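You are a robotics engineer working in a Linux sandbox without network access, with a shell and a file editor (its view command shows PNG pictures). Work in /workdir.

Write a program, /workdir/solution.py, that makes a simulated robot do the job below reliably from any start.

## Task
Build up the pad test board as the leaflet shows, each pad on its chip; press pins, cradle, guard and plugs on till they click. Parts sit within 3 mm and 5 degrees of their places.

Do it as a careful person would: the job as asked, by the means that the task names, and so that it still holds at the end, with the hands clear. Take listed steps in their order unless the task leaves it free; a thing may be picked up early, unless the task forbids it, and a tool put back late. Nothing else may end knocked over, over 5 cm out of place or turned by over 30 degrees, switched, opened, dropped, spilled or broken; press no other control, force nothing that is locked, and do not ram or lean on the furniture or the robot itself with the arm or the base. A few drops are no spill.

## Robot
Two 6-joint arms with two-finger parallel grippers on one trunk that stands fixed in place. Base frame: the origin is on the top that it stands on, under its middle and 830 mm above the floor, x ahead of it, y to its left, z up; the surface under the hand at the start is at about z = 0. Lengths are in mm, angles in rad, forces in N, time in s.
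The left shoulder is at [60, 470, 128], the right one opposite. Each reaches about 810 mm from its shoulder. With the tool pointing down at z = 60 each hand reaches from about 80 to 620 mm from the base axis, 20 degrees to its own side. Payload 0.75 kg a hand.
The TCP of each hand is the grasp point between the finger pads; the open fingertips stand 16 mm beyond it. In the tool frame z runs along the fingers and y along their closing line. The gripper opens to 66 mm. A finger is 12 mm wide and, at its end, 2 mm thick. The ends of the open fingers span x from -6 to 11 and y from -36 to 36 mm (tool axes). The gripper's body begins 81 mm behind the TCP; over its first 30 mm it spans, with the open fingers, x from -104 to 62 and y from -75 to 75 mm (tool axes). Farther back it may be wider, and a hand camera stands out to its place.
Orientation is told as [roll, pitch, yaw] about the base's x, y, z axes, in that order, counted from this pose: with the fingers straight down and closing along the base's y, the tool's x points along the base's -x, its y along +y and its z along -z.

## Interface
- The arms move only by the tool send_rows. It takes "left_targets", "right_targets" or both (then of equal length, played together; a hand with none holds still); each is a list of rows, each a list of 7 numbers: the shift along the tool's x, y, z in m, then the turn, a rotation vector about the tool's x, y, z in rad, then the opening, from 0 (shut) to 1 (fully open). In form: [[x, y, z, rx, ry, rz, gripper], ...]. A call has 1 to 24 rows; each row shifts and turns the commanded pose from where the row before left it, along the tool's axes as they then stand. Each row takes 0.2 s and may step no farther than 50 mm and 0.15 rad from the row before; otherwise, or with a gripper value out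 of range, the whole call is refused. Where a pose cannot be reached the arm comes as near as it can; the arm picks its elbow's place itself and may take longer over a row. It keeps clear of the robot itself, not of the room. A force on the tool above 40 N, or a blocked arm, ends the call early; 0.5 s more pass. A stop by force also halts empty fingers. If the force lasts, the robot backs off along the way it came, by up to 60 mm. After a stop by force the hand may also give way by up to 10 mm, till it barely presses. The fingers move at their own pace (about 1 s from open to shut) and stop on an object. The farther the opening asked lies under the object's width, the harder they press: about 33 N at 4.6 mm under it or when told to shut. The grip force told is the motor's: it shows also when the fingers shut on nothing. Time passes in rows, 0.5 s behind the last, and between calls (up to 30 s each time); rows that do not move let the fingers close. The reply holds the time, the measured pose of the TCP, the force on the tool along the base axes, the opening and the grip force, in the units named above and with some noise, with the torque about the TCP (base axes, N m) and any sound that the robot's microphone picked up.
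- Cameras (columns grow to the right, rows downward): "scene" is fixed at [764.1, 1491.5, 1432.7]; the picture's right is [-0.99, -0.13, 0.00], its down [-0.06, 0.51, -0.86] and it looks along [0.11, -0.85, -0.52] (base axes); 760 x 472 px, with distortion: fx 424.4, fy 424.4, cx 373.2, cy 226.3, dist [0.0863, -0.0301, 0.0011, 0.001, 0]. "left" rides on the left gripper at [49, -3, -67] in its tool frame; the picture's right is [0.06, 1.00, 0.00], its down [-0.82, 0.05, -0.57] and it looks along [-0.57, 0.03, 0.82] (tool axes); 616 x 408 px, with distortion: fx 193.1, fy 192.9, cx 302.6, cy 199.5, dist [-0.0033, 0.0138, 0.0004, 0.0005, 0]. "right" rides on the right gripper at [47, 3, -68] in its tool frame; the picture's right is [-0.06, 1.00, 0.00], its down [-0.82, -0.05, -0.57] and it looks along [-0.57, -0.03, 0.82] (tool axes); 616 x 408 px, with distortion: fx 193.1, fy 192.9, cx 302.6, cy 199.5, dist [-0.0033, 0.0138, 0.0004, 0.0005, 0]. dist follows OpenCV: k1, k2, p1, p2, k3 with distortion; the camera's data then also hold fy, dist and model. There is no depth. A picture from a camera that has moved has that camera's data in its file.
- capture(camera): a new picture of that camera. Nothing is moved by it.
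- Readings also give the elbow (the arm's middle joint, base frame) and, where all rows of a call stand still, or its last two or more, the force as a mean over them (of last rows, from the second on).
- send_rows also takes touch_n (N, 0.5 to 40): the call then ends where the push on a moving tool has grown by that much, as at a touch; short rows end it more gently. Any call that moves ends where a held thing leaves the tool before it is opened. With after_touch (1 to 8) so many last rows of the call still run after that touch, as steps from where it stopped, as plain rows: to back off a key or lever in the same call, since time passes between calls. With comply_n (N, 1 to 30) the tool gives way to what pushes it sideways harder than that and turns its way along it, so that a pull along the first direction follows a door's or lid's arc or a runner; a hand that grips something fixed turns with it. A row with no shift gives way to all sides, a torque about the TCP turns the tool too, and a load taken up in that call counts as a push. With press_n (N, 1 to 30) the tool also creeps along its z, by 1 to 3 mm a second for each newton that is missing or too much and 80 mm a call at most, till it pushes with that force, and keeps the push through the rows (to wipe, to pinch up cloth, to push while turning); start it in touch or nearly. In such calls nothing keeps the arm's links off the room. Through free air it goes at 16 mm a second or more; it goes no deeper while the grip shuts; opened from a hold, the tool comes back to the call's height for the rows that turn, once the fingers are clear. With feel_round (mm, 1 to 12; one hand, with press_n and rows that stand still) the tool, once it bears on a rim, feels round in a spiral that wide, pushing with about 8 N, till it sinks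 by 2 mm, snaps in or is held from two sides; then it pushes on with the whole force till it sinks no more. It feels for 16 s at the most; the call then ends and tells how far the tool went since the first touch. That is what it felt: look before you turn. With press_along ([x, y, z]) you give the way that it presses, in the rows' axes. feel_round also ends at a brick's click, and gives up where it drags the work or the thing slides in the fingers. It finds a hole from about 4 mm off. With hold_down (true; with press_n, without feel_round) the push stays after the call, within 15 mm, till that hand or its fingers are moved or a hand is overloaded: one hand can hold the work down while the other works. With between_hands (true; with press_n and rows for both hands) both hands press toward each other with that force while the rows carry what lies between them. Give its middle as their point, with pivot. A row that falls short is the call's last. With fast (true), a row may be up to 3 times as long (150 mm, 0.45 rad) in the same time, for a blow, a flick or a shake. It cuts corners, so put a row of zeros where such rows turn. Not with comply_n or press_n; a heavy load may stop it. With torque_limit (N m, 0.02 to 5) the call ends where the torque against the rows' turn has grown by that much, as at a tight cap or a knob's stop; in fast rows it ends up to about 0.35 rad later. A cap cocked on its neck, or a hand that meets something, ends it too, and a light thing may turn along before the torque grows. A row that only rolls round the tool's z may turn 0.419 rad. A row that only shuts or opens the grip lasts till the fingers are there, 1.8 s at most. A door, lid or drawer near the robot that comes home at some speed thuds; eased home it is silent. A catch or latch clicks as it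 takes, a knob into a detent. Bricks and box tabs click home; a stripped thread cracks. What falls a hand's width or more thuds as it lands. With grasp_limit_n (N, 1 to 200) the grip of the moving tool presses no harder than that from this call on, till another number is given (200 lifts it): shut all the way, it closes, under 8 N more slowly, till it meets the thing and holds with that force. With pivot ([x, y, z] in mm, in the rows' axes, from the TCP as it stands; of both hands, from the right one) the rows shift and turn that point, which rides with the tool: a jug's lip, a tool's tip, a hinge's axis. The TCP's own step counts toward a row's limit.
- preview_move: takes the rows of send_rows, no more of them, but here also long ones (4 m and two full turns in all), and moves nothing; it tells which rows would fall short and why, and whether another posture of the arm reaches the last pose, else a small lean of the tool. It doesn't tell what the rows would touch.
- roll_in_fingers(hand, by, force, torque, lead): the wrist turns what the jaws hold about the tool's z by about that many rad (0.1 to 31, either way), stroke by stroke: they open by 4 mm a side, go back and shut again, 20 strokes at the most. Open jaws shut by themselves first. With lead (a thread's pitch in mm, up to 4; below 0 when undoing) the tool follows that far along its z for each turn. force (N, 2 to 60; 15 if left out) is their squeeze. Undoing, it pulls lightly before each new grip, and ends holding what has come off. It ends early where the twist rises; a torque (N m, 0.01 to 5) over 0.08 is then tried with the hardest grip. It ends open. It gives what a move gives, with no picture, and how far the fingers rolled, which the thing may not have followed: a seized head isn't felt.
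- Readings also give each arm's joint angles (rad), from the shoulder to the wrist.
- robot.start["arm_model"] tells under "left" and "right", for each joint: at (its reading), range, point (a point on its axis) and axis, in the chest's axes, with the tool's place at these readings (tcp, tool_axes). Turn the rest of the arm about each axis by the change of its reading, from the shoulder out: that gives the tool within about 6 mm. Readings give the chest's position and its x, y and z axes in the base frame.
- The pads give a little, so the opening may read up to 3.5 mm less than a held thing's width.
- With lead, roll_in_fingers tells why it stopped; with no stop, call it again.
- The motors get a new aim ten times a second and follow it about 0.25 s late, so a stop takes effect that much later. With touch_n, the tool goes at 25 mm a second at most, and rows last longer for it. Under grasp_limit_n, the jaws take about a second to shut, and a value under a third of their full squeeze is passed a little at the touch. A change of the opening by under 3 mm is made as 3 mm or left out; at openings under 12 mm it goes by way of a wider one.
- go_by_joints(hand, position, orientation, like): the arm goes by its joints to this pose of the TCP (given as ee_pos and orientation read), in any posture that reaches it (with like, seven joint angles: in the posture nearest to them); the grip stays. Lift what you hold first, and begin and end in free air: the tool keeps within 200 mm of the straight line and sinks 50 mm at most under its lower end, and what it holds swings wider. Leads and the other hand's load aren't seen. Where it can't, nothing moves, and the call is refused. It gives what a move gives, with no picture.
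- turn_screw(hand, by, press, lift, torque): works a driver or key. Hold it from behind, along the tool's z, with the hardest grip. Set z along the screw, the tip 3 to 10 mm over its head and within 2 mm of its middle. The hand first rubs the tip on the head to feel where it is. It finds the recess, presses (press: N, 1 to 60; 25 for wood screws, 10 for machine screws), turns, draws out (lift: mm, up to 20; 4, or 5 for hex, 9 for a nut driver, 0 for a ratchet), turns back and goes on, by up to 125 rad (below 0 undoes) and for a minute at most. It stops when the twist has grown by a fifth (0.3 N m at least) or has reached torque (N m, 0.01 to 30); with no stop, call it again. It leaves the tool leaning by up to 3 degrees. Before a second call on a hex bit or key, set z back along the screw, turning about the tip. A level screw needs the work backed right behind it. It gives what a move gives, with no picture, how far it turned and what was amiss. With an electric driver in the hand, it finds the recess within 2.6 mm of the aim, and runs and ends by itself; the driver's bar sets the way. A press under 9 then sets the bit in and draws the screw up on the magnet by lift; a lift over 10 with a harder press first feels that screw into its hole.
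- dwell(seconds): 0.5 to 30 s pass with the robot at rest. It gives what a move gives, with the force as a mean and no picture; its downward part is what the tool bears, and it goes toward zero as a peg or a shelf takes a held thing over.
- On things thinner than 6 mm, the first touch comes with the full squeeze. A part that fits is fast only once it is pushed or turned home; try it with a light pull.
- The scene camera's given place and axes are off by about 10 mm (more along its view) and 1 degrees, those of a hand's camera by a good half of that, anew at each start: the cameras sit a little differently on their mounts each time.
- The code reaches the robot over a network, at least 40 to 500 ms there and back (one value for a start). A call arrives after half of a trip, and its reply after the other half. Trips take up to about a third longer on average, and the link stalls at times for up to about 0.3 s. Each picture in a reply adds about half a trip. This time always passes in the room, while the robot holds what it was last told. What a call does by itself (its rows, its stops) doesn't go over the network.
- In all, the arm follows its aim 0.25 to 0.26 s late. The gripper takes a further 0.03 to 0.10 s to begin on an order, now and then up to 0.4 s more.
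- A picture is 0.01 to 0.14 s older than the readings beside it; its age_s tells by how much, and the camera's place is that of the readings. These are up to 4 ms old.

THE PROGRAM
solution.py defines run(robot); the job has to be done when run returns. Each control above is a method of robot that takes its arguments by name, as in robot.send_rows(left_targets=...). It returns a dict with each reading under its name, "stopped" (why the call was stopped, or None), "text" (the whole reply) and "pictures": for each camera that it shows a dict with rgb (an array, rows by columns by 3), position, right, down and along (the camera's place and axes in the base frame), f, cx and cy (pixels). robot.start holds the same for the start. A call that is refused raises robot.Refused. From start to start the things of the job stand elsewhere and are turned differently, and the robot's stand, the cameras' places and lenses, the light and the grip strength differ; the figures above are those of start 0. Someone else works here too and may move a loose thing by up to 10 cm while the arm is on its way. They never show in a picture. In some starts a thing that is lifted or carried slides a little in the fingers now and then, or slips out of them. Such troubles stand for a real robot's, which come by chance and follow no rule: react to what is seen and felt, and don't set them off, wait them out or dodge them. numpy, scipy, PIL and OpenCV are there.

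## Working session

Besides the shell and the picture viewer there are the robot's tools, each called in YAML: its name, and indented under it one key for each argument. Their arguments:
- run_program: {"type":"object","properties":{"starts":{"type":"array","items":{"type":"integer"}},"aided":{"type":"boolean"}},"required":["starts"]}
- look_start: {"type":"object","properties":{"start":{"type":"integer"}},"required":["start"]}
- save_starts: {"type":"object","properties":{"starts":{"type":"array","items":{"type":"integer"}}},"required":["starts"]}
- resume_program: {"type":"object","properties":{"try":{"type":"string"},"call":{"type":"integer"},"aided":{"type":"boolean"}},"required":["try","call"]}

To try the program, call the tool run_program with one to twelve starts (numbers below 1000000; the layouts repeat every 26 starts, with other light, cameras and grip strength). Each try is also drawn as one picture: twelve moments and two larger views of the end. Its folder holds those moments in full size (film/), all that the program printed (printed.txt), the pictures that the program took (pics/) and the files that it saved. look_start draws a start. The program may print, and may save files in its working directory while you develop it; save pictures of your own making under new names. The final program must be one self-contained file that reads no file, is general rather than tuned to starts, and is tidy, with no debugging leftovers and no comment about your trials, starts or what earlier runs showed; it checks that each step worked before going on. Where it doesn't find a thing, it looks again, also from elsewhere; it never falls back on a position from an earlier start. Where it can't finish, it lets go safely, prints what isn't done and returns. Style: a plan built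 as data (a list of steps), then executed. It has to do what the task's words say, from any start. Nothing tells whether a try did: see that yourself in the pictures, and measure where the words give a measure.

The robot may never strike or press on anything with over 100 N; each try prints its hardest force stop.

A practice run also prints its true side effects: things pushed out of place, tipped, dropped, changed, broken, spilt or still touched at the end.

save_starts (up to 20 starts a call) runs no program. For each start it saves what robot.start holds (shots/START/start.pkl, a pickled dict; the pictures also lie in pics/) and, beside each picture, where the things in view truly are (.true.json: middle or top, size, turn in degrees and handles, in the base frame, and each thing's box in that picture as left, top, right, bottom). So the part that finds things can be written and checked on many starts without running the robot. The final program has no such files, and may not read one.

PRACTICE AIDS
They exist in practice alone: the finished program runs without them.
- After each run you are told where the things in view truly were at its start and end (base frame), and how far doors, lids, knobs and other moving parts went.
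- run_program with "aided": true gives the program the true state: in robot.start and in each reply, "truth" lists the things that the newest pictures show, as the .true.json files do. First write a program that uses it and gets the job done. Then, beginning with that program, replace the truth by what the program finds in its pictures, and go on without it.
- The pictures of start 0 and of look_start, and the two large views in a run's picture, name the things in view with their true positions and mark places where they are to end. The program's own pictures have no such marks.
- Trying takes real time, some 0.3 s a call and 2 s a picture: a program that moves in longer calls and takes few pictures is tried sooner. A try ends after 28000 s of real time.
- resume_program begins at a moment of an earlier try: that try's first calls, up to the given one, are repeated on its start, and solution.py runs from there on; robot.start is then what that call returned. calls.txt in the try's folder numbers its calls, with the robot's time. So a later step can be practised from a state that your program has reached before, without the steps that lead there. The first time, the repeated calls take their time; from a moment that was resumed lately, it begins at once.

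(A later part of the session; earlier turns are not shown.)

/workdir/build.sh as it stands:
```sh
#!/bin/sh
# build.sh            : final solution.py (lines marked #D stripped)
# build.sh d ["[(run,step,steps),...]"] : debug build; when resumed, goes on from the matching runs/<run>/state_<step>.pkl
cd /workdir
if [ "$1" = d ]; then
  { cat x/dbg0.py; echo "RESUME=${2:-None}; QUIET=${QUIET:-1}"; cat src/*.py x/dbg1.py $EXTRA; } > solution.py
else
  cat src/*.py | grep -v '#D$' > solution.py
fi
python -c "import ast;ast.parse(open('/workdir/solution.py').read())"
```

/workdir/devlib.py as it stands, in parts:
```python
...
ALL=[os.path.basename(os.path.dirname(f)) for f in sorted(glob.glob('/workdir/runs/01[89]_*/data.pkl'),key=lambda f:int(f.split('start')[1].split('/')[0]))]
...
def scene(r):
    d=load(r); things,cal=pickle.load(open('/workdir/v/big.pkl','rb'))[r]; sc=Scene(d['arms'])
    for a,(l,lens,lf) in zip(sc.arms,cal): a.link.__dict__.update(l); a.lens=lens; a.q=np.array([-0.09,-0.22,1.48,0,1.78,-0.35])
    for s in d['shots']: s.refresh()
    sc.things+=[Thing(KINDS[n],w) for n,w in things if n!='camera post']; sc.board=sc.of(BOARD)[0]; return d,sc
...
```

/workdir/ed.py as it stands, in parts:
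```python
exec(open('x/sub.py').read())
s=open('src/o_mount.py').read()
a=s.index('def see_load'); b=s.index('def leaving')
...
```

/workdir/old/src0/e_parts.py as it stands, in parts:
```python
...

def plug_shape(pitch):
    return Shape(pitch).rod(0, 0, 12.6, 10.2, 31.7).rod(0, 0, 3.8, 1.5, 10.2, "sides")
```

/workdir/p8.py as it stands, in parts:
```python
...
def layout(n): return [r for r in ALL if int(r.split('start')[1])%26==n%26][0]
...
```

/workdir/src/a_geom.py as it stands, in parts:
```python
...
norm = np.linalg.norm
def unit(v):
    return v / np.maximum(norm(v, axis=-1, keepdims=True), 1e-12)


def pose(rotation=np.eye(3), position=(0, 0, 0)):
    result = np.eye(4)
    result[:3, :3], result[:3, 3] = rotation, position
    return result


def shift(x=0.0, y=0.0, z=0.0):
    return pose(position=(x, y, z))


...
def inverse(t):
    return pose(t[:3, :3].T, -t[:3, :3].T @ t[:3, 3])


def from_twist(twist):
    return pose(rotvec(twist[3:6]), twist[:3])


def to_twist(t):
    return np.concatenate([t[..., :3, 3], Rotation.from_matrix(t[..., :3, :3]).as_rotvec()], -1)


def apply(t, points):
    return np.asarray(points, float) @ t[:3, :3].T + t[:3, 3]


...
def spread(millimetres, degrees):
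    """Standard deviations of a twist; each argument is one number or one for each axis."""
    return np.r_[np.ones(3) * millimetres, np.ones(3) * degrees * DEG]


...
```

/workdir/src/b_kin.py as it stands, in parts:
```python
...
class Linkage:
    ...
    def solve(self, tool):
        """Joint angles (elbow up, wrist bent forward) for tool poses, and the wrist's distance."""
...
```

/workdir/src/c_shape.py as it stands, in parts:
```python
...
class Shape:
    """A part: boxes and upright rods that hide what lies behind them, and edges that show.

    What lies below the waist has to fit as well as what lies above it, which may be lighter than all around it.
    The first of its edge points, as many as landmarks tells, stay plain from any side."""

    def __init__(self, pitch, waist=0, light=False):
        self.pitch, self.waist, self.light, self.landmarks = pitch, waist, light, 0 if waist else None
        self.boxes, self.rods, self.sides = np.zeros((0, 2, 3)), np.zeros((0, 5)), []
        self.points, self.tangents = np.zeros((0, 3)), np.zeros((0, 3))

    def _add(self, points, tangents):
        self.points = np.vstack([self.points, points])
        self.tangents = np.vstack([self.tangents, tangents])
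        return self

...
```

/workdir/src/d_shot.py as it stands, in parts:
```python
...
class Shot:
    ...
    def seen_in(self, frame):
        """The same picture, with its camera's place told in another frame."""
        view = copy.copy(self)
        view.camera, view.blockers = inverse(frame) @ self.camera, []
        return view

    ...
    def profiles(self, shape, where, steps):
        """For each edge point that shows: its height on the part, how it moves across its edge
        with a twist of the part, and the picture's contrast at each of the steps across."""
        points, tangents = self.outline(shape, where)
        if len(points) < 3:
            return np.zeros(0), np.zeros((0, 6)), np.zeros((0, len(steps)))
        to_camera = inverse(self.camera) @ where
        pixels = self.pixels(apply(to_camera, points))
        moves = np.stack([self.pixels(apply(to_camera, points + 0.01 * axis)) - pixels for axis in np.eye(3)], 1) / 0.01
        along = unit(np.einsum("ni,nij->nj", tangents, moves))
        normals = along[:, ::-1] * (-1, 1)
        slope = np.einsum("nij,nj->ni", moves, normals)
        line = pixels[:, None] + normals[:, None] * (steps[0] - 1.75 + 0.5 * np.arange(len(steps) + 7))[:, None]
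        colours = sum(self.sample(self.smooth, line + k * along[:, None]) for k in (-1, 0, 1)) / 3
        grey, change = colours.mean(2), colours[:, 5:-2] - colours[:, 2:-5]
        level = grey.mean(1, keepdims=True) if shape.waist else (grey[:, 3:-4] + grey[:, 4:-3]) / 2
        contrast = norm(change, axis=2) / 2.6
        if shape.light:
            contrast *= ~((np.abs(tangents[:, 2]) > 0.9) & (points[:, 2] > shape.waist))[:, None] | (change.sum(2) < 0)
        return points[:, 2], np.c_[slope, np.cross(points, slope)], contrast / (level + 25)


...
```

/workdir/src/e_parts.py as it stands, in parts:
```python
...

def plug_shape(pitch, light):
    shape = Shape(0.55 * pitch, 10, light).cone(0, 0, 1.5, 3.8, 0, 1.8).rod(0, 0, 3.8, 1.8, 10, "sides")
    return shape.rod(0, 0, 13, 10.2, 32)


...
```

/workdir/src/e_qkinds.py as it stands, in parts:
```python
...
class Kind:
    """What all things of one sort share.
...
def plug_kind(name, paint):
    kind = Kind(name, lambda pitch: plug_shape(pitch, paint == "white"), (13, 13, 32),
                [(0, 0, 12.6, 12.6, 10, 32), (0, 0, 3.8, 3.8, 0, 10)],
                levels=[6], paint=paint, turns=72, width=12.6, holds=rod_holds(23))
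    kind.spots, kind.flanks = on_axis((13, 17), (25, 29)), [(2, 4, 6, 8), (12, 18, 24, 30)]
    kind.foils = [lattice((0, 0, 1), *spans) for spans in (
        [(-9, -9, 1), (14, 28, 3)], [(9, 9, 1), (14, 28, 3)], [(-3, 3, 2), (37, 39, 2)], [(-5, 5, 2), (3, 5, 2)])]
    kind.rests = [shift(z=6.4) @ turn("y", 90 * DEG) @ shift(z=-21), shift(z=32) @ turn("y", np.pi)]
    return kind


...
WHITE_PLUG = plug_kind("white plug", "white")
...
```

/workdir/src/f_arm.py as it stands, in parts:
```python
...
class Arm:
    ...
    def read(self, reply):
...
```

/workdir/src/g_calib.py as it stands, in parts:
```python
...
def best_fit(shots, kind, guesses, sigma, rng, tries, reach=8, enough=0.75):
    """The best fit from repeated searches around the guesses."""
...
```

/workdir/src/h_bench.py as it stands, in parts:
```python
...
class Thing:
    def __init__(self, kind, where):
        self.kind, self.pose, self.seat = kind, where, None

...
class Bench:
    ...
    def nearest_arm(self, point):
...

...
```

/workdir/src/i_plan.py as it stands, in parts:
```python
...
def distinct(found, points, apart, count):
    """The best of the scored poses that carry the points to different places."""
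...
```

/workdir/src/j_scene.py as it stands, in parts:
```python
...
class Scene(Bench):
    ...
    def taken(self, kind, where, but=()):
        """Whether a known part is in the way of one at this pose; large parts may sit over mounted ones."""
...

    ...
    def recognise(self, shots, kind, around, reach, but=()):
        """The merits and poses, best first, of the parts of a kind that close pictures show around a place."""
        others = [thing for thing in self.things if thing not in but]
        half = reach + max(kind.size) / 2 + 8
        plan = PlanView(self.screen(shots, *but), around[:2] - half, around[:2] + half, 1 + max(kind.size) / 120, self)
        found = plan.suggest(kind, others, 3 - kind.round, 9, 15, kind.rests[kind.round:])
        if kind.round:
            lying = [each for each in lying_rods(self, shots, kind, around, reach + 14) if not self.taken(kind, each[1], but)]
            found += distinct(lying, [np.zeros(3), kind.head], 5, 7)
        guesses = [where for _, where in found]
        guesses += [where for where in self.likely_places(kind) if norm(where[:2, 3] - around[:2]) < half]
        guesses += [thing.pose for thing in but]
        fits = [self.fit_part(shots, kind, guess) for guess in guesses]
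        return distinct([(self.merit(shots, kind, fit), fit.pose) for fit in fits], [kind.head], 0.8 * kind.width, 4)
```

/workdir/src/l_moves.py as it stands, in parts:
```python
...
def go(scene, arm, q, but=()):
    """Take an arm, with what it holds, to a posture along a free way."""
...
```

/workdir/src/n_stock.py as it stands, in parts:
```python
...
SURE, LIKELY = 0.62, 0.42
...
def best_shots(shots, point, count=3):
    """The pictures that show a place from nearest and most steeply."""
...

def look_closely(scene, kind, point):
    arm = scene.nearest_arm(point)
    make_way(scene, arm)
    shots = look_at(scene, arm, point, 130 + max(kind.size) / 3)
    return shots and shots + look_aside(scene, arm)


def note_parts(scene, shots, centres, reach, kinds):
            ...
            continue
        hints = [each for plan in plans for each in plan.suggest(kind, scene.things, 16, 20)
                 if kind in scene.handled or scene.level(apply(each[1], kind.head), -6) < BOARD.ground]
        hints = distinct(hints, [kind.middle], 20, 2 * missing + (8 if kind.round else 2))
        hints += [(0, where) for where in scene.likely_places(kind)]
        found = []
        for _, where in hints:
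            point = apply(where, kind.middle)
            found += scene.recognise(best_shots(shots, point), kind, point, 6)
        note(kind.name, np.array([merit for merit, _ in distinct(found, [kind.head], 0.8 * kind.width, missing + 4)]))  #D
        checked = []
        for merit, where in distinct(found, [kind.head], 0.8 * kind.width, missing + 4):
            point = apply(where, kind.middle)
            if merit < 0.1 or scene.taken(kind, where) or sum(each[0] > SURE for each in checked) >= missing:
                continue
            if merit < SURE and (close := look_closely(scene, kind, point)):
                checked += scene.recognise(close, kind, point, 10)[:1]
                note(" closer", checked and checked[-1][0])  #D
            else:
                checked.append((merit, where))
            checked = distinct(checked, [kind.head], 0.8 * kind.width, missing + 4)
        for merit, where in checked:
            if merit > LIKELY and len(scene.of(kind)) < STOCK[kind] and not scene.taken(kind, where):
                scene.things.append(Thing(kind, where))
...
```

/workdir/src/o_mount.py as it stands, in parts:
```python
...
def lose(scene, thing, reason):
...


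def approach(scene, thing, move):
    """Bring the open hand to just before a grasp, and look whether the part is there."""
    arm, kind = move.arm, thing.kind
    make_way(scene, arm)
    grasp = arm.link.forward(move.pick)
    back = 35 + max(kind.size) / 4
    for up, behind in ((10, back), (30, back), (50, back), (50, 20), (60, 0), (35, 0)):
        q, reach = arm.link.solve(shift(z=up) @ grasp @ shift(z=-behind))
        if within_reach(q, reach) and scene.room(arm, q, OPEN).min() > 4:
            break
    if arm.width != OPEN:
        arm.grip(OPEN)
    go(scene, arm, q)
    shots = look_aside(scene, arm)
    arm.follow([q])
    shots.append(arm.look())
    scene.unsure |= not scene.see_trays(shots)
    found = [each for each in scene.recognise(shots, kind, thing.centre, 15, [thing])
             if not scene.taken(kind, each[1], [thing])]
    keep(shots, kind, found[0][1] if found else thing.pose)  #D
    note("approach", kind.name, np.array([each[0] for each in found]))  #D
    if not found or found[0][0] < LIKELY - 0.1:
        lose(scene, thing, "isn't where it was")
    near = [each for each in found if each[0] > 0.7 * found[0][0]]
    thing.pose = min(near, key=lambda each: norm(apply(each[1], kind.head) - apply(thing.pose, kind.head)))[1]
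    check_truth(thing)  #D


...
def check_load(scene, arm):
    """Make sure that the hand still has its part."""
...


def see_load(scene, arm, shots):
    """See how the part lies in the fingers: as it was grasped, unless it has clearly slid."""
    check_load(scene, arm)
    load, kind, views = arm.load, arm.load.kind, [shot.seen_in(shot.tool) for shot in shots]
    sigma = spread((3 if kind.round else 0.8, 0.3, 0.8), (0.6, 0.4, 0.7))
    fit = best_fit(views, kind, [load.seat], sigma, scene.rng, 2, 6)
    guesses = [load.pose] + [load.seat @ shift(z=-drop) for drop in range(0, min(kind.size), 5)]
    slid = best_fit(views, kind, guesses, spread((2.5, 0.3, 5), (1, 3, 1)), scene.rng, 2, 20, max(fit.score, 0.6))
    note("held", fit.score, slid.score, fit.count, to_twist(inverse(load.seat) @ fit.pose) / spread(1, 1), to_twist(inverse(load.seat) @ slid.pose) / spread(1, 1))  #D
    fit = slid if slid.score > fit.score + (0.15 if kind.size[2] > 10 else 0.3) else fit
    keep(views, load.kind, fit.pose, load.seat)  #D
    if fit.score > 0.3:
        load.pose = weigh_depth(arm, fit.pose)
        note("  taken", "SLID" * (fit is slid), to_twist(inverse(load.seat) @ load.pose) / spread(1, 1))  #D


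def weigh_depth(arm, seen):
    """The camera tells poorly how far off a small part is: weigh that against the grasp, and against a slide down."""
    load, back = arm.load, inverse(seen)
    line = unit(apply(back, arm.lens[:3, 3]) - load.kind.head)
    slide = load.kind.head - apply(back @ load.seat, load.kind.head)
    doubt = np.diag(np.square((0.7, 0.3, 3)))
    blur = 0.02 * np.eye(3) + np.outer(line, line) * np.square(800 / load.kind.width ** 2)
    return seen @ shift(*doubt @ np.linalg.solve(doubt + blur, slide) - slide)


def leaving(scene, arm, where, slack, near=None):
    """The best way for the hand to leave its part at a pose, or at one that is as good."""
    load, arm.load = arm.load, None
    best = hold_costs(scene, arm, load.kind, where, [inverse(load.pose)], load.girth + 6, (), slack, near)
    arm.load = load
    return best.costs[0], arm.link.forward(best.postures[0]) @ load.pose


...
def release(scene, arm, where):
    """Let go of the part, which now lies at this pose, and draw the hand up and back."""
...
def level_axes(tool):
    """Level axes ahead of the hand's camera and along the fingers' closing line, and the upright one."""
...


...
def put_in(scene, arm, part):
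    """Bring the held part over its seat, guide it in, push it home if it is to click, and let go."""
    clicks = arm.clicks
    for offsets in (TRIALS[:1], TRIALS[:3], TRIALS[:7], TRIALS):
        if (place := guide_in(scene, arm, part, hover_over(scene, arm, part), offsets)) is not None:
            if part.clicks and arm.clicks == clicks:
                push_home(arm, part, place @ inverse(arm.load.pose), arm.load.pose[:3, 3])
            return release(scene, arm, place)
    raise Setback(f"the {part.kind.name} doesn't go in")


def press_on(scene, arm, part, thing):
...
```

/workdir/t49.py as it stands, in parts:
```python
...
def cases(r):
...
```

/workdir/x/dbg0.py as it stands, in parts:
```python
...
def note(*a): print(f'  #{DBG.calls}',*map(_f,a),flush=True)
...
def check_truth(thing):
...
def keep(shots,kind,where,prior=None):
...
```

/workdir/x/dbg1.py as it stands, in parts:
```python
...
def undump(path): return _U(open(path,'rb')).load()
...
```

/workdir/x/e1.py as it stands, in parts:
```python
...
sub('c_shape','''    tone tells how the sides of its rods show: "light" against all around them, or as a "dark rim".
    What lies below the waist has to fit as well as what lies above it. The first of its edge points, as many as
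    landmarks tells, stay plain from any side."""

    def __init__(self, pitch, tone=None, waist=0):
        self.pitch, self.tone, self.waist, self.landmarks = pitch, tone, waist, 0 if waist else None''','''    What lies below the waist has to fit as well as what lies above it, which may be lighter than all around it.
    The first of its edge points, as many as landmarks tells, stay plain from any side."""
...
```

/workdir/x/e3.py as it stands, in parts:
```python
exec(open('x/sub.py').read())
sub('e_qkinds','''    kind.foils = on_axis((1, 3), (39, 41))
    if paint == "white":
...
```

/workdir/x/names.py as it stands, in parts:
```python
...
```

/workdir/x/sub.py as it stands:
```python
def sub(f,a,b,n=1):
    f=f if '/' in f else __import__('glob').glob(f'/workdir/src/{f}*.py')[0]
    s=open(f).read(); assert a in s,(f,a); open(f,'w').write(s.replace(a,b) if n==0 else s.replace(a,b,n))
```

```bash
cd /workdir && cat > x/e4.py <<'EOF'
exec(open('x/sub.py').read())
sub('j_scene','''            found += distinct(lying, [np.zeros(3), kind.head], 5, 7)
''','''            found += distinct([each for each in lying if each[0] > 0.55 * lying[0][0]], [np.zeros(3), kind.head], 5, 7)
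''')
sub('n_stock','''            found += scene.recognise(best_shots(shots, point), kind, point, 6)
''','''            if sum(merit > SURE and not scene.taken(kind, place) for merit, place in found) < missing:
                found += scene.recognise(best_shots(shots, point), kind, point, 6)
                found = distinct(found, [kind.head], 0.8 * kind.width, missing + 4)
''')
sub('n_stock','''        note(kind.name, np.array([merit for merit, _ in distinct(found, [kind.head], 0.8 * kind.width, missing + 4)]))  #D
        checked = []
        for merit, where in distinct(found, [kind.head], 0.8 * kind.width, missing + 4):
''','''        note(kind.name, np.array([merit for merit, _ in found]))  #D
        checked = []
        for merit, where in found:
''')
EOF
python x/e4.py; cat > t55.py <<'EOF'
from devlib import *
import sys
D=undump('v/rods_held.pkl'); rng=np.random.default_rng(0)
def see(views,kind,seat,last,P):
    sigma=spread((2.5,.12,1.5),(.2,P['fp'],.01))
    fit=best_fit(views,kind,[seat],sigma,rng,2,6)
    slid=best_fit(views,kind,[last]+[seat@shift(z=-d) for d in(-4,4,8,12)],spread((3,.12,4),(.2,8,.01)),rng,2,14,max(fit.score,.6))
    return fit,slid
def weigh(fit,seat,kind,eye,P):
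    back=inverse(fit.pose); line=np.r_[unit(apply(back,eye)-kind.head),0,0,0]
    about=np.eye(6); about[:3,3:]=-np.cross(np.eye(3),kind.head).T*-1
    about[:3,3:]=np.cross(kind.head,np.eye(3)).T
    blur=np.linalg.inv(fit.information/P['inf']+1e-3*np.eye(6))+np.outer(line,line)*P['dep']**2+np.diag(spread(.1,P['ang'])**2)
    doubt=about@np.diag(spread((P['x'],.2,P['z']),(.3,P['p'],1))**2)@about.T
    slide=to_twist(back@seat); surprise=slide@np.linalg.solve(doubt+blur,slide)
    doubt*=max(1,surprise/P['k'])**P['pw']
    return fit.pose@from_twist(blur@np.linalg.solve(doubt+blur,slide))
P=dict(fp=4,inf=2,dep=1,ang=1,x=.8,z=1.2,p=2,k=3,pw=1)
for d in D:
    k=d['kind']; light=k.shape.light; k.shape.light=k.sketch.light=False
    for s in d['shots']: s.blockers=[]
    d['fit'],d['slid']=see(d['shots'],k,d['prior'],d['prior'],P); d['best']=d['slid'] if d['slid'].score>d['fit'].score+.1 else d['fit']
    d['A']=level_axes(d['tool']).T@d['tool'][:3,:3]
def err(d,w): return (d['A']@(w[:3,3]-d['tip']))[:2]
def ev(P): return np.array([err(d,weigh(d['best'],d['prior'],d['kind'],d['shots'][-1].camera[:3,3],P)) for d in D])
E=ev(P)
for d,e in zip(D,E): print(d['run'],d['call'],d['kind'].name[:5],int(np.degrees(np.arccos(-d['tool'][2,2]))),f"{d['fit'].score:.2f} {d['slid'].score:.2f}",'prior',err(d,d['prior']),'vis',err(d,d['best'].pose),'w',e,(to_twist(inverse(d['prior'])@d['best'].pose)/spread(1,1))[[0,2,4]])
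rms=lambda E:np.sqrt(np.mean(np.square(E),0))
print('prior',rms([err(d,d['prior']) for d in D]),'vis',rms([err(d,d['best'].pose) for d in D]),'w',rms(E))
for key,vals in dict(inf=(.5,8),dep=(.3,2),ang=(.3,3),x=(.4,1.5),z=(.6,3),p=(1,4),k=(1.5,8),pw=(0,2)).items(): print(key,[(v,rms(ev({**P,key:v}))[0].round(2).item()) for v in vals])
EOF
time python t55.py
```

```text
049_start2 590 pin 50 0.76 0.84 prior [-1.64  0.17] vis [1.76 0.13] w [0.41 0.05] [ 3.4 -0.8  0.5]
049_start2 699 pin 60 0.78 0.78 prior [ 2.75 -0.27] vis [ 2.03 -0.38] w [ 2.4  -0.35] [-0.72 -0.13  0.21]
049_start2 891 pin 59 0.79 0.79 prior [-0.21  0.59] vis [-0.63  0.26] w [-0.09  0.37] [-0.43  0.28 -1.25]
049_start2 1197 red p 45 0.70 0.72 prior [ 0.83 -0.41] vis [ 2.91 -0.18] w [ 1.81 -0.28] [ 2.07 -1.03 -1.48]
049_start2 1772 white 0 0.28 0.32 prior [0.17 0.29] vis [1.53 0.28] w [0.64 0.32] [ 1.29 -9.17  7.94]
049_start2 1892 orang 55 0.70 0.72 prior [-0.81  0.46] vis [-3.81  0.5 ] w [-2.03  0.46] [-2.99  0.84  0.02]
049_start20 625 pin 50 0.87 0.87 prior [0.1  0.01] vis [-1.68  0.12] w [-0.36  0.01] [-1.77  0.64 -1.91]
049_start20 689 pin 50 0.84 0.84 prior [-0.15 -0.28] vis [-0.98 -0.58] w [-0.45 -0.53] [-0.83  0.15 -1.14]
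049_start20 806 pin 49 0.83 0.83 prior [0.13 0.09] vis [1.81 0.1 ] w [1.55 0.12] [ 1.68  0.24 -2.8 ]
049_start20 950 pin 33 0.44 0.44 prior [ 1.64 -3.42] vis [ 1.65 -3.79] w [ 1.74 -3.61] [ 0.    0.54 -0.24]
049_start20 1394 red p 59 0.85 0.83 prior [ 0.17 -0.13] vis [ 0.9  -0.05] w [ 0.39 -0.08] [0.72 0.03 1.36]
049_start23 583 pin 49 0.79 0.79 prior [-0.94  0.06] vis [-1.91  0.18] w [-0.89  0.19] [-0.97  0.4  -2.45]
049_start23 641 pin 54 0.81 0.81 prior [-0.3   0.07] vis [-0.65 -0.18] w [-0.53 -0.12] [-0.34 -1.81  0.26]
049_start23 704 pin 49 0.90 0.90 prior [-0.54  0.4 ] vis [0.08 0.22] w [-0.16  0.28] [ 0.62 -1.04 -1.03]
049_start5 608 pin 60 0.88 0.88 prior [ 0.24 -0.01] vis [-1.8   0.28] w [-0.67  0.26] [-2.04 -0.12 -1.04]
049_start5 712 pin 59 0.85 0.85 prior [-3.07 -1.16] vis [-1.05 -1.  ] w [-1.07 -1.02] [ 2.03 -3.25 -4.08]
049_start9 551 pin 55 0.79 0.79 prior [0.89 0.32] vis [ 2.18 -0.16] w [0.91 0.08] [ 1.29 -0.44  1.34]
049_start9 615 pin 59 0.80 0.80 prior [-0.14 -0.03] vis [-0.33  0.08] w [0.21 0.05] [-0.18  0.3  -2.06]
049_start9 717 pin 44 0.88 0.88 prior [-1.26  0.41] vis [-1.92  0.47] w [-1.67  0.45] [-0.66  0.08  0.47]
049_start9 790 pin 59 0.79 0.80 prior [-0.61  0.04] vis [-0.44 -0.07] w [-0.22 -0.04] [ 0.17 -0.47 -1.57]
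050_start0 760 pin 44 0.88 0.88 prior [ 0.28 -0.45] vis [ 1.29 -0.68] w [ 1.86 -0.67] [ 1.    0.78 -5.49]
050_start0 983 pin 45 0.85 0.85 prior [ 0.15 -0.25] vis [ 0.72 -0.36] w [ 1.5  -0.39] [ 0.58  0.86 -5.97]
050_start20 668 pin 49 0.88 0.88 prior [ 0.72 -0.3 ] vis [-0.3  -0.57] w [ 0.43 -0.54] [-1.03  0.64 -1.31]
050_start20 748 pin 45 0.85 0.85 prior [0.1  0.02] vis [ 1.32 -0.2 ] w [ 1.91 -0.23] [ 1.22  1.41 -5.92]
050_start20 907 pin 39 0.80 0.80 prior [-0.87 -0.39] vis [ 2.38 -0.44] w [ 2.34 -0.44] [ 3.25  0.32 -6.31]
050_start20 1916 red p 51 0.91 0.91 prior [0.42 0.79] vis [0.08 0.88] w [-0.42  0.85] [-0.35 -0.72  4.  ]
050_start20 2172 white 49 0.78 0.78 prior [0.82 0.11] vis [0.67 0.13] w [0.94 0.13] [-0.15 -0.12 -1.16]
050_start20 2273 orang 49 0.65 0.65 prior [-1.22 -0.1 ] vis [-0.33  0.01] w [-1.38 -0.03] [ 0.89 -1.13  4.46]
prior [1.06 0.75] vis [1.59 0.82] w [1.25 0.79]
inf [(0.5, 1.3), (8, 1.16)]
dep [(0.3, 1.4), (2, 1.32)]
ang [(0.3, 1.27), (3, 1.18)]
x [(0.4, 1.3), (1.5, 1.31)]
z [(0.6, 1.27), (3, 1.25)]
p [(1, 1.19), (4, 1.32)]
k [(1.5, 1.31), (8, 1.24)]
pw [(0, 1.26), (2, 1.26)]
real	0m5.140s
user	0m8.819s
sys	0m0.204s
```

```bash
cd /workdir && cat > x/e5.py <<'EOF'
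exec(open('x/sub.py').read())
s=open('src/o_mount.py').read(); a=s.index('def see_load'); b=s.index('def leaving')
open('src/o_mount.py','w').write(s[:a]+'''def see_load(scene, arm, shots):
    """See how the part lies in the fingers: as it was grasped, unless it has clearly slid."""
    check_load(scene, arm)
    load, kind, views = arm.load, arm.load.kind, [shot.seen_in(shot.tool) for shot in shots]
    near, far = ((spread((2.5, 0.12, 1.5), (0.2, 4, 0.01)), spread((3, 0.12, 4), (0.2, 8, 0.01))) if kind.round else
                 (spread((0.8, 0.3, 0.8), (0.6, 0.4, 0.7)), spread((2.5, 0.3, 5), (1, 3, 1))))
    fit = best_fit(views, kind, [load.seat], near, scene.rng, 2, 6)
    guesses = [load.pose] + [load.seat @ shift(z=-drop) for drop in range(-5 * kind.round, min(kind.size), 5)]
    slid = best_fit(views, kind, guesses, far, scene.rng, 2, 20, max(fit.score, 0.6))
    note("held", fit.score, slid.score, fit.count, to_twist(inverse(load.seat) @ fit.pose) / spread(1, 1), to_twist(inverse(load.seat) @ slid.pose) / spread(1, 1))  #D
    fit = slid if slid.score > fit.score + (0.15 if kind.size[2] > 10 else 0.3) else fit
    keep(views, load.kind, fit.pose, load.seat)  #D
    load.shows = fit.score > (0.4 if kind.round else 0.3)
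    if load.shows:
        load.pose = weigh_depth(arm, fit.pose)
        note("  taken", "SLID" * (fit is slid), to_twist(inverse(load.seat) @ load.pose) / spread(1, 1))  #D


def weigh_depth(arm, seen):
    """The camera tells poorly how far off a small part is: weigh that against the grasp, which counts the less
    the more the two disagree."""
    kind, back = arm.load.kind, inverse(seen)
    point = np.zeros(3) if kind.round else kind.head
    line, slide = unit(apply(back, arm.lens[:3, 3]) - point), point - apply(back @ arm.load.seat, point)
    doubt = np.diag(np.square((0.8, 0.3, 1.5) if kind.round else (0.7, 0.3, 3)))
    blur = 0.02 * np.eye(3) + np.outer(line, line) * np.square(min(800 / kind.width ** 2, 1.4))
    doubt *= max(slide @ np.linalg.solve(doubt + blur, slide) / 4, 1) ** kind.round
    return seen @ shift(*doubt @ np.linalg.solve(doubt + blur, slide) - slide)


'''+s[b:])
sub('o_mount','''            return release(scene, arm, place)
    raise''','''            return release(scene, arm, place)
        if len(offsets) > 1 and not arm.load.shows:
            break
    raise''')
sub('o_mount','''def approach(scene, thing, move):''','''def spot_again(scene, shots, thing):
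    """The merit and the pose of what the pictures show of a part near its last place."""
    kind = thing.kind
    found = [each for each in scene.recognise(shots, kind, thing.centre, 15, [thing])
             if not scene.taken(kind, each[1], [thing])] or [(0.0, thing.pose)]
    keep(shots, kind, found[0][1])  #D
    note("approach", kind.name, np.array([each[0] for each in found]))  #D
    near = [each for each in found if each[0] >= 0.7 * found[0][0]]
    return min(near, key=lambda each: norm(apply(each[1], kind.head) - apply(thing.pose, kind.head)))


def approach(scene, thing, move):''')
s=open('src/o_mount.py').read(); a=s.index('    found = [each for each in scene.recognise(shots, kind, thing.centre, 15, [thing])\n             if not scene.taken(kind, each[1], [thing])]\n'); b=s.index('    check_truth(thing)  #D',a)
open('src/o_mount.py','w').write(s[:a]+'''    merit, where = spot_again(scene, shots, thing)
    if merit < LIKELY + 0.08 * kind.round and (shots := look_closely(scene, arm, kind, thing.centre)):
        merit, where = max((merit, where), spot_again(scene, shots, thing), key=lambda pair: pair[0])
        go(scene, arm, q)
    if merit < LIKELY - 0.1:
        lose(scene, thing, "isn't where it was")
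    thing.pose = where
'''+s[b:])
sub('n_stock','''def look_closely(scene, kind, point):
    arm = scene.nearest_arm(point)
''','''def look_closely(scene, arm, kind, point):
''')
sub('n_stock','''look_closely(scene, kind, point)):''','''look_closely(scene, scene.nearest_arm(point), kind, point)):''')
sub('h_bench','''        self.kind, self.pose, self.seat = kind, where, None''','''        self.kind, self.pose, self.seat, self.girth, self.shows = kind, where, None, 0, True''')
EOF
python x/e5.py; cat >> t55.py <<'EOF'
class A: pass
def w2(d):
    a=A(); a.load=Thing(d['kind'],d['prior']); a.load.seat=d['prior']; a.lens=d['shots'][-1].camera; return weigh_depth(a,d['best'].pose) if d['best'].score>.4 else d['prior']
print('simple',rms([err(d,w2(d)) for d in D]),np.array([err(d,w2(d))[0] for d in D]))
EOF
python t55.py | tail -1; cat > t56.py <<'EOF'
from t49 import *
def one(r):
    out=[]; rng=np.random.default_rng(1)
    for sc,c in cases(r):
        S,ref=c['S'],c['pose']; mid=apply(ref,c['k'].middle); o=[]
        if c['k'] is not WHITE_PLUG and c['i']%4: continue
        for light in(True,False):
            WHITE_PLUG.shape.light=WHITE_PLUG.sketch.light=light; m,w=sc.recognise(S,WHITE_PLUG,mid,10)[0]; o+=[m,norm(apply(w,WHITE_PLUG.head)-apply(ref,WHITE_PLUG.head))]
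        out.append([c['k'] is WHITE_PLUG]+o)
    return out
R=np.array(sum(Pool(2).map(one,ALL,1),[])); print(R[R[:,0]==1,1:].T); print(np.sort(R[R[:,0]==0][:,[1,3]],0)[-12:].T)
EOF
time python t56.py
```

```text
simple [1.07 0.8 ] [-0.15  2.52 -0.22  1.44  0.17 -1.59 -0.47 -0.53  0.78  1.66  0.36 -1.25 -0.56 -0.46 -0.45 -2.56  1.12 -0.18 -1.51 -0.6   0.69  0.4   0.32  0.63  1.04  0.23  0.76 -1.09]
[[0.69 0.71 0.6  0.62 0.55 0.52 0.65 0.72 0.54 0.83 0.46 0.61 0.65 0.67 0.51 0.61 0.55 0.52 0.65 0.77]
 [0.3  0.12 0.35 0.53 0.1  0.16 0.24 0.64 0.15 0.18 0.06 0.26 0.44 0.42 0.26 0.87 3.76 0.1  0.03 0.41]
 [0.69 0.71 0.59 0.63 0.54 0.53 0.65 0.72 0.54 0.83 0.48 0.61 0.65 0.67 0.51 0.59 0.51 0.52 0.64 0.77]
 [0.18 0.08 0.21 0.52 0.1  0.22 0.33 0.26 0.06 0.72 0.05 0.06 0.09 0.39 0.36 0.33 1.1  0.2  0.04 0.35]]
[[0.26 0.27 0.3  0.3  0.32 0.32 0.34 0.35 0.4  0.42 0.44 0.45]
 [0.3  0.31 0.32 0.33 0.34 0.34 0.35 0.36 0.42 0.44 0.47 0.48]]
real	1m45.868s
user	3m24.972s
sys	0m1.492s
```

```bash
cd /workdir && cat > x/e6.py <<'EOF'
exec(open('x/sub.py').read())
sub('c_shape','''    What lies below the waist has to fit as well as what lies above it, which may be lighter than all around it.
    The first of its edge points, as many as landmarks tells, stay plain from any side."""

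    def __init__(self, pitch, waist=0, light=False):
        self.pitch, self.waist, self.light, self.landmarks = pitch, waist, light, 0 if waist else None''','''    What lies below the waist has to fit as well as what lies above it. The first of its edge points, as many as
    landmarks tells, stay plain from any side."""

    def __init__(self, pitch, waist=0):
        self.pitch, self.waist, self.landmarks = pitch, waist, 0 if waist else None''')
sub('d_shot','''        contrast = norm(change, axis=2) / 2.6
        if shape.light:
            contrast *= ~((np.abs(tangents[:, 2]) > 0.9) & (points[:, 2] > shape.waist))[:, None] | (change.sum(2) < 0)
        return points[:, 2], np.c_[slope, np.cross(points, slope)], contrast / (level + 25)''','''        return points[:, 2], np.c_[slope, np.cross(points, slope)], norm(change, axis=2) / 2.6 / (level + 25)''')
sub('e_parts','''def plug_shape(pitch, light):
    shape = Shape(0.55 * pitch, 10, light)''','''def plug_shape(pitch):
    shape = Shape(0.55 * pitch, 10)''')
sub('e_qkinds','''    kind = Kind(name, lambda pitch: plug_shape(pitch, paint == "white"), (13, 13, 32),
                [(0, 0, 12.6, 12.6, 10, 32), (0, 0, 3.8, 3.8, 0, 10)],
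''','''    kind = Kind(name, plug_shape, (13, 13, 32), [(0, 0, 12.6, 12.6, 10, 32), (0, 0, 3.8, 3.8, 0, 10)],
''')
EOF
python x/e6.py; cat x/dbg0.py x/dbg1.py; cat sm.sh; grep "^==" runs/050_start20/printed.txt; ./build.sh d; python x/names.py
```

```text
import pickle,time,sys,os,traceback
import numpy as np
np.set_printoptions(linewidth=200,suppress=True,precision=2)
class DBG: calls=0; now=0; truth={}; last=None; scene=None; views=[]
def _f(v):
    if isinstance(v,(float,np.floating)): return f'{v:.2f}'
    if isinstance(v,np.ndarray): return '['+' '.join(f'{x:.2f}'.rstrip('0').rstrip('.') if abs(x)<10 else f'{x:.0f}' for x in v.ravel())+']'
    return str(v)
def note(*a): print(f'  #{DBG.calls}',*map(_f,a),flush=True)
def heard(arm,reply):
    for l in reply['text'].split('\n'):
        if l.startswith('heard') or 'out of reach' in l: note('TEXT',arm.name,l[:120])
    if reply.get('stopped'): note('STOPPED',arm.name,str(reply['stopped'])[:140],arm.force)
TN={'heat sink':'heat sink','cradle':'fan cradle','guard':'fan guard','fan':'cooling fan','pin':'push pin','pad':'gap pad','plug':'sensor plug'}
def check_truth(thing):
    n=thing.kind.name; n=TN.get(n) or TN[n.split()[-1]]; T=[np.array(t['centre']) for t in DBG.truth.get(n,[])]
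    if T:
        e=min((thing.centre-t for t in T),key=np.linalg.norm); note('  truth',thing.kind.name,thing.centre,'err',e,'tilt',int(np.degrees(np.arccos(thing.pose[2,2].clip(-1,1)))),'!!!' if np.linalg.norm(e)>8 else '')
def keep(shots,kind,where,prior=None):
    DBG.views.append((DBG.calls,kind,where,[copy.copy(s) for s in shots])); DBG.views[-1][3][0].prior=prior
def trace(arm,*a):
    with open('trace.txt','a') as f: print(f'#{DBG.calls}',*map(_f,a),file=f)


class Spy:
    def __init__(s,robot): s.__dict__['r']=robot
    def __getattr__(s,k):
        f=getattr(s.r,k)
        if k in('start','Refused'): return f
        def g(**a):
            r=f(**a); DBG.calls+=1; DBG.last=r; DBG.now=r.get('time',DBG.now)
            for t in r.get('truth') or []:
                if 'size' in t: DBG.truth[t['name']]=[u for u in DBG.truth.get(t['name'],[]) if norm(np.subtract(u['centre'],t['centre']))>6]+[t]
            return r
        return g
def _shot_state(s):
    d=dict(s.__dict__); d['rgb']=cv2.imencode('.png',d['rgb'])[1]; d.pop('smooth'); d['free']=np.packbits(d['free'],1); d['blockers']=[]; return d
def _shot_load(s,d):
    s.__dict__.update(d); s.rgb=cv2.imdecode(d['rgb'],1); s.free=np.unpackbits(d['free'],1).astype(bool); s.smooth=cv2.GaussianBlur(s.rgb.astype(np.float32),(0,0),.6)
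Shot.__getstate__=_shot_state; Shot.__setstate__=_shot_load
_G=globals()
class _P(pickle.Pickler):
    def persistent_id(s,o):
        if isinstance(o,Spy): return 'robot'
        if isinstance(o,Kind):
            for k,v in _G.items():
                if v is o: return k
        if isinstance(o,type) and _G.get(o.__name__) is o and o.__module__==Arm.__module__: return o.__name__
class _U(pickle.Unpickler):
    robot=None
    def persistent_load(s,k): return _U.robot if k=='robot' else _G[k]
def dump(obj,path):
    with open(path,'wb') as f: _P(f,2).dump(obj)
def undump(path): return _U(open(path,'rb')).load()
def snapshot(scene,tag):
    o=scene.overview; scene.overview=[]
    for a in scene.arms: a.reply={k:v for k,v in a.reply.items() if k!='pictures'}
    dump((scene,DBG.calls),f'state_{tag}.pkl'); scene.overview=o
_carry_out=carry_out
def carry_out(scene,step):
    DBG.scene=scene; k=[i for i,s in enumerate(PLAN+TIDYING) if s is step]
    if k: snapshot(scene,k[0])
    t=time.time(); print(f'== {k} {step.what} call {DBG.calls} t={DBG.now:.0f}',flush=True); ok=_carry_out(scene,step); note('ok' if ok else 'FAILED',f'{time.time()-t:.0f}s'); return ok
_run=run
def run(robot):
    spy=_U.robot=Spy(robot)
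    try:
        if RESUME and robot.start['time']>0:
            for name,step,steps in RESUME:
                f=f'/workdir/runs/{name}/state_{step}.pkl'; scene,DBG.calls=undump(f if os.path.exists(f) else f'/workdir/runs/{name}/state_end.pkl')
                if all(norm(np.subtract(a.reply[a.name+'_ee_pos'],robot.start[a.name+'_ee_pos']))<8 for a in scene.arms): break
            else: raise Exception('no matching state')
            for a in scene.arms: a.__dict__={**dict(strain=np.zeros(6),aim=a.q+sag(a.q),failures=[]),**a.__dict__}
            scene.__dict__={**Scene(scene.arms).__dict__,**scene.__dict__}
            if isinstance(scene.handled,set): scene.handled={}
            scene.assembly.__dict__={**BOARD.__dict__,**scene.assembly.__dict__}
            for k in steps:
                if not carry_out(scene,(PLAN+TIDYING)[k]): break
        else: _run(spy)
    except Exception: print(traceback.format_exc()[-900:])
    finally:
        if DBG.scene: snapshot(DBG.scene,'end')
        if DBG.views: dump(DBG.views,'views.pkl')
    if QUIET: print("-"*1990)
#!/bin/sh
# sm.sh run... : step times and setbacks
for r in "$@"; do for d in runs/$r*; do echo "### $d"; grep -v '^  #' $d/printed.txt | grep -v '^-----' | sed 's/^== \[\([0-9]*\)\].* call \([0-9]*\) t=.*/[\1]@\2/' | awk '/^\[/{printf "%s ",$0;next}{sub(/^[^:]*: /,""); printf "\n     ! %s\n",substr($0,1,150)}' | grep -v '^$'; echo; grep -h "STOPPED\|SLID" $d/printed.txt | cut -c1-150; done; done
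== [0] find the board, the trays and the leaflet call 0 t=0
== [1] make room for the arms call 130 t=219
== [2] find the parts call 185 t=358
== [3] lay the blue pad on its chip call 370 t=707
== [4] lay the pink pad on its chip call 421 t=775
== [5] lay the yellow pad on its chip call 465 t=835
== [6] set the heat sink on the pads call 515 t=901
== [7] press the first pin in call 576 t=978
== [8] press the second pin in call 631 t=1056
== [9] press the third pin in call 712 t=1158
== [10] press the fourth pin in call 793 t=1264
== [11] press the cradle on call 1050 t=1543
== [12] lay the first fan in call 1118 t=1628
== [13] lay the second fan in call 1162 t=1685
== [14] press the guard on call 1251 t=1812
== [15] press the red plug in call 1322 t=1897
== [16] press the white plug in call 1959 t=2746
== [17] press the orange plug in call 2207 t=3160
== [] lay down what is held call 2300 t=3301
== [18] put the leaflet back call 2301 t=3303
== [19] take the hands away call 2341 t=3389
unused globals ['sys']
unused methods ['persistent_id', 'persistent_load']
unused attrs {'__setstate__', '__getstate__', 'prior', 'last'}
long [7, 14, 18, 679, 681, 814, 847, 1548, 1576, 1592, 2211, 2212, 2237, 2301, 2640, 2644, 2646, 2670, 2677, 2678]
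```

```bash
cd /workdir && python - <<'EOF'
s=open('x/dbg1.py').read()
s=s.replace("t=time.time(); print(f'== {k}","t=time.time(); c=time.process_time(); print(f'== {k}").replace("f'{time.time()-t:.0f}s')","f'{time.time()-t:.0f}s cpu {time.process_time()-c:.0f}s')")
open('x/dbg1.py','w').write(s)
EOF
./build.sh d; cp -r src old/src_0950
```

```text
(no output)
```

run_program:
  starts: [2601,2604]

```text
start 2601: the program ran to its end; ended at 2124 s after 1267 calls; force stops 0; side effects: none; picture: runs/051_start2601/film.png
truly, at the start (base frame, mm): pad test board middle [474.0, -150.0, 22.0], turned -118.0 degrees; gap pad middle [717.0, -255.0, 19.0], turned 134.0 degrees; gap pad middle [672.0, -209.0, 18.0], turned 134.0 degrees; gap pad middle [763.0, -302.0, 20.0], turned 134.0 degrees; heat sink middle [662.0, -309.0, 23.0], turned 134.0 degrees; cooling fan middle [288.0, 86.0, 18.0], turned -114.0 degrees; cooling fan middle [366.0, -38.0, 18.0], turned 83.0 degrees; push pin middle [803.0, -321.0, 14.0], turned -33.0 degrees; push pin middle [642.0, -458.0, 6.0], turned -127.0 degrees; push pin middle [559.0, -427.0, 6.0], turned -49.0 degrees; push pin middle [619.0, -135.0, 6.0], turned -47.0 degrees; fan cradle middle [389.0, 55.0, 20.0], turned 143.0 degrees; fan guard middle [229.0, 156.0, 16.0], turned -136.0 degrees; sensor plug middle [320.0, -79.0, 14.0], turned -137.0 degrees; sensor plug middle [328.0, 155.0, 14.0], turned 78.0 degrees; sensor plug middle [432.0, 101.0, 9.0], turned 144.0 degrees
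truly, at the end (base frame, mm): pad test board middle [474.0, -150.0, 22.0], turned -118.0 degrees; gap pad middle [717.0, -255.0, 19.0], turned 134.0 degrees; gap pad middle [672.0, -209.0, 18.0], turned 134.0 degrees; gap pad middle [763.0, -302.0, 20.0], turned 134.0 degrees; heat sink middle [662.0, -309.0, 23.0], turned 134.0 degrees; cooling fan middle [288.0, 86.0, 18.0], turned -114.0 degrees; cooling fan middle [366.0, -38.0, 18.0], turned 83.0 degrees; push pin middle [803.0, -321.0, 14.0], turned -33.0 degrees; push pin middle [642.0, -458.0, 6.0], turned -127.0 degrees; push pin middle [559.0, -427.0, 6.0], turned -49.0 degrees; push pin middle [619.0, -135.0, 6.0], turned -47.0 degrees; fan cradle middle [389.0, 55.0, 20.0], turned 143.0 degrees; fan guard middle [229.0, 156.0, 16.0], turned -136.0 degrees; sensor plug middle [320.0, -79.0, 14.0], turned -137.0 degrees; sensor plug middle [328.0, 155.0, 14.0], turned 78.0 degrees; sensor plug middle [432.0, 101.0, 9.0], turned 144.0 degrees
0.03 -0 -0.66]
  #1267 ok 52s cpu 1s
== [19] take the hands away call 1267 t=2124
  #1267 ok 0s cpu 0s
not done: find the parts; lay the blue pad on its chip; lay the pink pad on its chip; lay the yellow pad on its chip; set the heat sink on the pads; press the first pin in; press the second pin in; press the third pin in; press the fourth pin in; press the cradle on; lay the first fan in; lay the second fan in; press the guard on; press the red plug in; press the white plug in; press the orange plug in
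----------------------------------------------------------------------------------------------------------------------------------------------------------------------------------------------------------------------------------------------------------------------------------------------------------------------------------------------------------------------------------------------------------------------------------------------------------------------------------------------------------------------------------------------------------------------------------------------------------------------------------------------------------------------------------------------------------------------------------------------------------------------------------------------------------------------------------------------------------------------------------------------------------------------------------------------------------------------------------------------------------------------------------------------------------------------------------------------------------------------------------------------------------------------------------------------------------------------------------------------------------------------------------------------------------------------------------------------------------------------------------------------------------------------------------------------------------------------------------------------------------------------------------------------------------------------------------------------------------------------------------------------------------------------------------------------------------------------------------------------------------------------------------------------------------------------------------------------------------------------------------------------------------------------------------------------------------------------------------------------------------------------------------------------------------------------

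start 2604: the program ran to its end; ended at 2328 s after 1296 calls; force stops 0; side effects: none; picture: runs/051_start2604/film.png
truly, at the start (base frame, mm): pad test board middle [486.0, 101.0, 22.0], turned -62.0 degrees; gap pad middle [320.0, -132.0, 19.0], turned 44.0 degrees; gap pad middle [367.0, -87.0, 18.0], turned 44.0 degrees; gap pad middle [273.0, -177.0, 20.0], turned 44.0 degrees; heat sink middle [267.0, -77.0, 23.0], turned 44.0 degrees; cooling fan middle [582.0, 274.0, 18.0], turned 45.0 degrees; cooling fan middle [642.0, 334.0, 18.0], turned 45.0 degrees; push pin middle [354.0, -154.0, 14.0], turned -60.0 degrees; push pin middle [186.0, -229.0, 6.0], turned -167.0 degrees; push pin middle [217.0, 91.0, 6.0], turned -3.0 degrees; push pin middle [168.0, -96.0, 14.0], turned -9.0 degrees; fan cradle middle [685.0, 206.0, 20.0], turned 83.0 degrees; fan guard middle [754.0, 348.0, 15.0], turned -176.0 degrees; sensor plug middle [647.0, 396.0, 14.0], turned -31.0 degrees; sensor plug middle [680.0, 427.0, 7.0], turned 136.0 degrees; sensor plug middle [507.0, 292.0, 14.0], turned -136.0 degrees
truly, at the end (base frame, mm): pad test board middle [486.0, 101.0, 22.0], turned -62.0 degrees; gap pad middle [320.0, -132.0, 19.0], turned 44.0 degrees; gap pad middle [367.0, -87.0, 18.0], turned 44.0 degrees; gap pad middle [273.0, -177.0, 20.0], turned 44.0 degrees; heat sink middle [267.0, -77.0, 23.0], turned 44.0 degrees; cooling fan middle [582.0, 274.0, 18.0], turned 45.0 degrees; cooling fan middle [642.0, 334.0, 18.0], turned 45.0 degrees; push pin middle [354.0, -154.0, 14.0], turned -60.0 degrees; push pin middle [186.0, -229.0, 6.0], turned -167.0 degrees; push pin middle [217.0, 91.0, 6.0], turned -3.0 degrees; push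 pin middle [168.0, -96.0, 14.0], turned -9.0 degrees; fan cradle middle [685.0, 206.0, 20.0], turned 83.0 degrees; fan guard middle [754.0, 348.0, 15.0], turned -176.0 degrees; sensor plug middle [647.0, 396.0, 14.0], turned -31.0 degrees; sensor plug middle [680.0, 427.0, 7.0], turned 136.0 degrees; sensor plug middle [507.0, 292.0, 14.0], turned -136.0 degrees
-0.02 -0 0.07]
  #1296 ok 50s cpu 2s
== [19] take the hands away call 1296 t=2328
  #1296 ok 0s cpu 0s
not done: find the parts; lay the blue pad on its chip; lay the pink pad on its chip; lay the yellow pad on its chip; set the heat sink on the pads; press the first pin in; press the second pin in; press the third pin in; press the fourth pin in; press the cradle on; lay the first fan in; lay the second fan in; press the guard on; press the red plug in; press the white plug in; press the orange plug in
-------------------------------------------------------------------------------------------------------------------------------------------------------------------------------------------------------------------------------------------------------------------------------------------------------------------------------------------------------------------------------------------------------------------------------------------------------------------------------------------------------------------------------------------------------------------------------------------------------------------------------------------------------------------------------------------------------------------------------------------------------------------------------------------------------------------------------------------------------------------------------------------------------------------------------------------------------------------------------------------------------------------------------------------------------------------------------------------------------------------------------------------------------------------------------------------------------------------------------------------------------------------------------------------------------------------------------------------------------------------------------------------------------------------------------------------------------------------------------------------------------------------------------------------------------------------------------------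---------------------------------------------------------------------------------------------------------------------------------------------------------------------------------------------------------------------------------------------------------------------------------------------------------------------------------------------------------------------------------------------------------------------------------------------------------------------------------
```

```bash
cd /workdir; grep -m1 -A14 "^Traceback" runs/051_start2601/printed.txt; head -30 runs/051_start2601/printed.txt | cut -c1-200
```

```text
Traceback (most recent call last):
  File "solution.py", line 2615, in carry_out
    step.action(scene, *step.details)
    ~~~~~~~~~~~^^^^^^^^^^^^^^^^^^^^^^
  File "solution.py", line 2125, in take_stock
    note_parts(scene, shots, [ground.centre for ground in grounds], reach, kinds)
    ~~~~~~~~~~^^^^^^^^^^^^^^^^^^^^^^^^^^^^^^^^^^^^^^^^^^^^^^^^^^^^^^^^^^^^^^^^^^^
  File "solution.py", line 2095, in note_parts
    found += scene.recognise(best_shots(shots, point), kind, point, 6)
             ~~~~~~~~~~~~~~~^^^^^^^^^^^^^^^^^^^^^^^^^^^^^^^^^^^^^^^^^^
  File "solution.py", line 1598, in recognise
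    return distinct([(self.merit(shots, kind, fit), fit.pose) for fit in fits], [kind.head], 0.8 * kind.width, 4)
                      ~~~~~~~~~~^^^^^^^^^^^^^^^^^^
  File "solution.py", line 1583, in merit
    * likeness(shots, kind, fit.pose))
== [0] find the board, the trays and the leaflet call 0 t=0
  #129 ok 147s cpu 40s
== [1] make room for the arms call 129 t=219
  #145 aside 125 0.00 25
  #156 leaflet 0.74 626 [-0.51 -0.58 -0.01 -0.03 0 0.1]
  #156 way 25 [0.9 -0.9 2.26 0.02 1.22 1.57]
  #160 gripped 2.50 [1.3 -3.3 9.6]
  #168 set 2.50 [0.8 -3.5 1.4] [1.47 1.82 0.39]
  #180 leaflet 0.66 733 [-2.98 1.43 -0.01 -0.03 0.01 -0.71]
  #182 ok 68s cpu 3s
== [2] find the parts call 182 t=356
  #284 heat sink [0.73]
  #284 cradle [0.77]
  #284 guard [0.8]
  #284 fan [0.66 0.65]
find the parts: boolean index did not match indexed array along axis 0; size of axis is 1 but size of corresponding boolean axis is 2
Traceback (most recent call last):
  File "solution.py", line 2615, in carry_out
    step.action(scene, *step.details)
    ~~~~~~~~~~~^^^^^^^^^^^^^^^^^^^^^^
  File "solution.py", line 2125, in take_stock
    note_parts(scene, shots, [ground.centre for ground in grounds], reach, kinds)
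    ~~~~~~~~~~^^^^^^^^^^^^^^^^^^^^^^^^^^^^^^^^^^^^^^^^^^^^^^^^^^^^^^^^^^^^^^^^^^^
  File "solution.py", line 2095, in note_parts
    found += scene.recognise(best_shots(shots, point), kind, point, 6)
             ~~~~~~~~~~~~~~~^^^^^^^^^^^^^^^^^^^^^^^^^^^^^^^^^^^^^^^^^^
  File "solution.py", line 1598, in recognise
    return distinct([(self.merit(shots, kind, fit), fit.pose) for fit in fits], [kind.head], 0.8 * kind.width, 4)
                      ~~~~~~~~~~^^^^^^^^^^^^^^^^^^
  File "solution.py", line 1583, in merit
```

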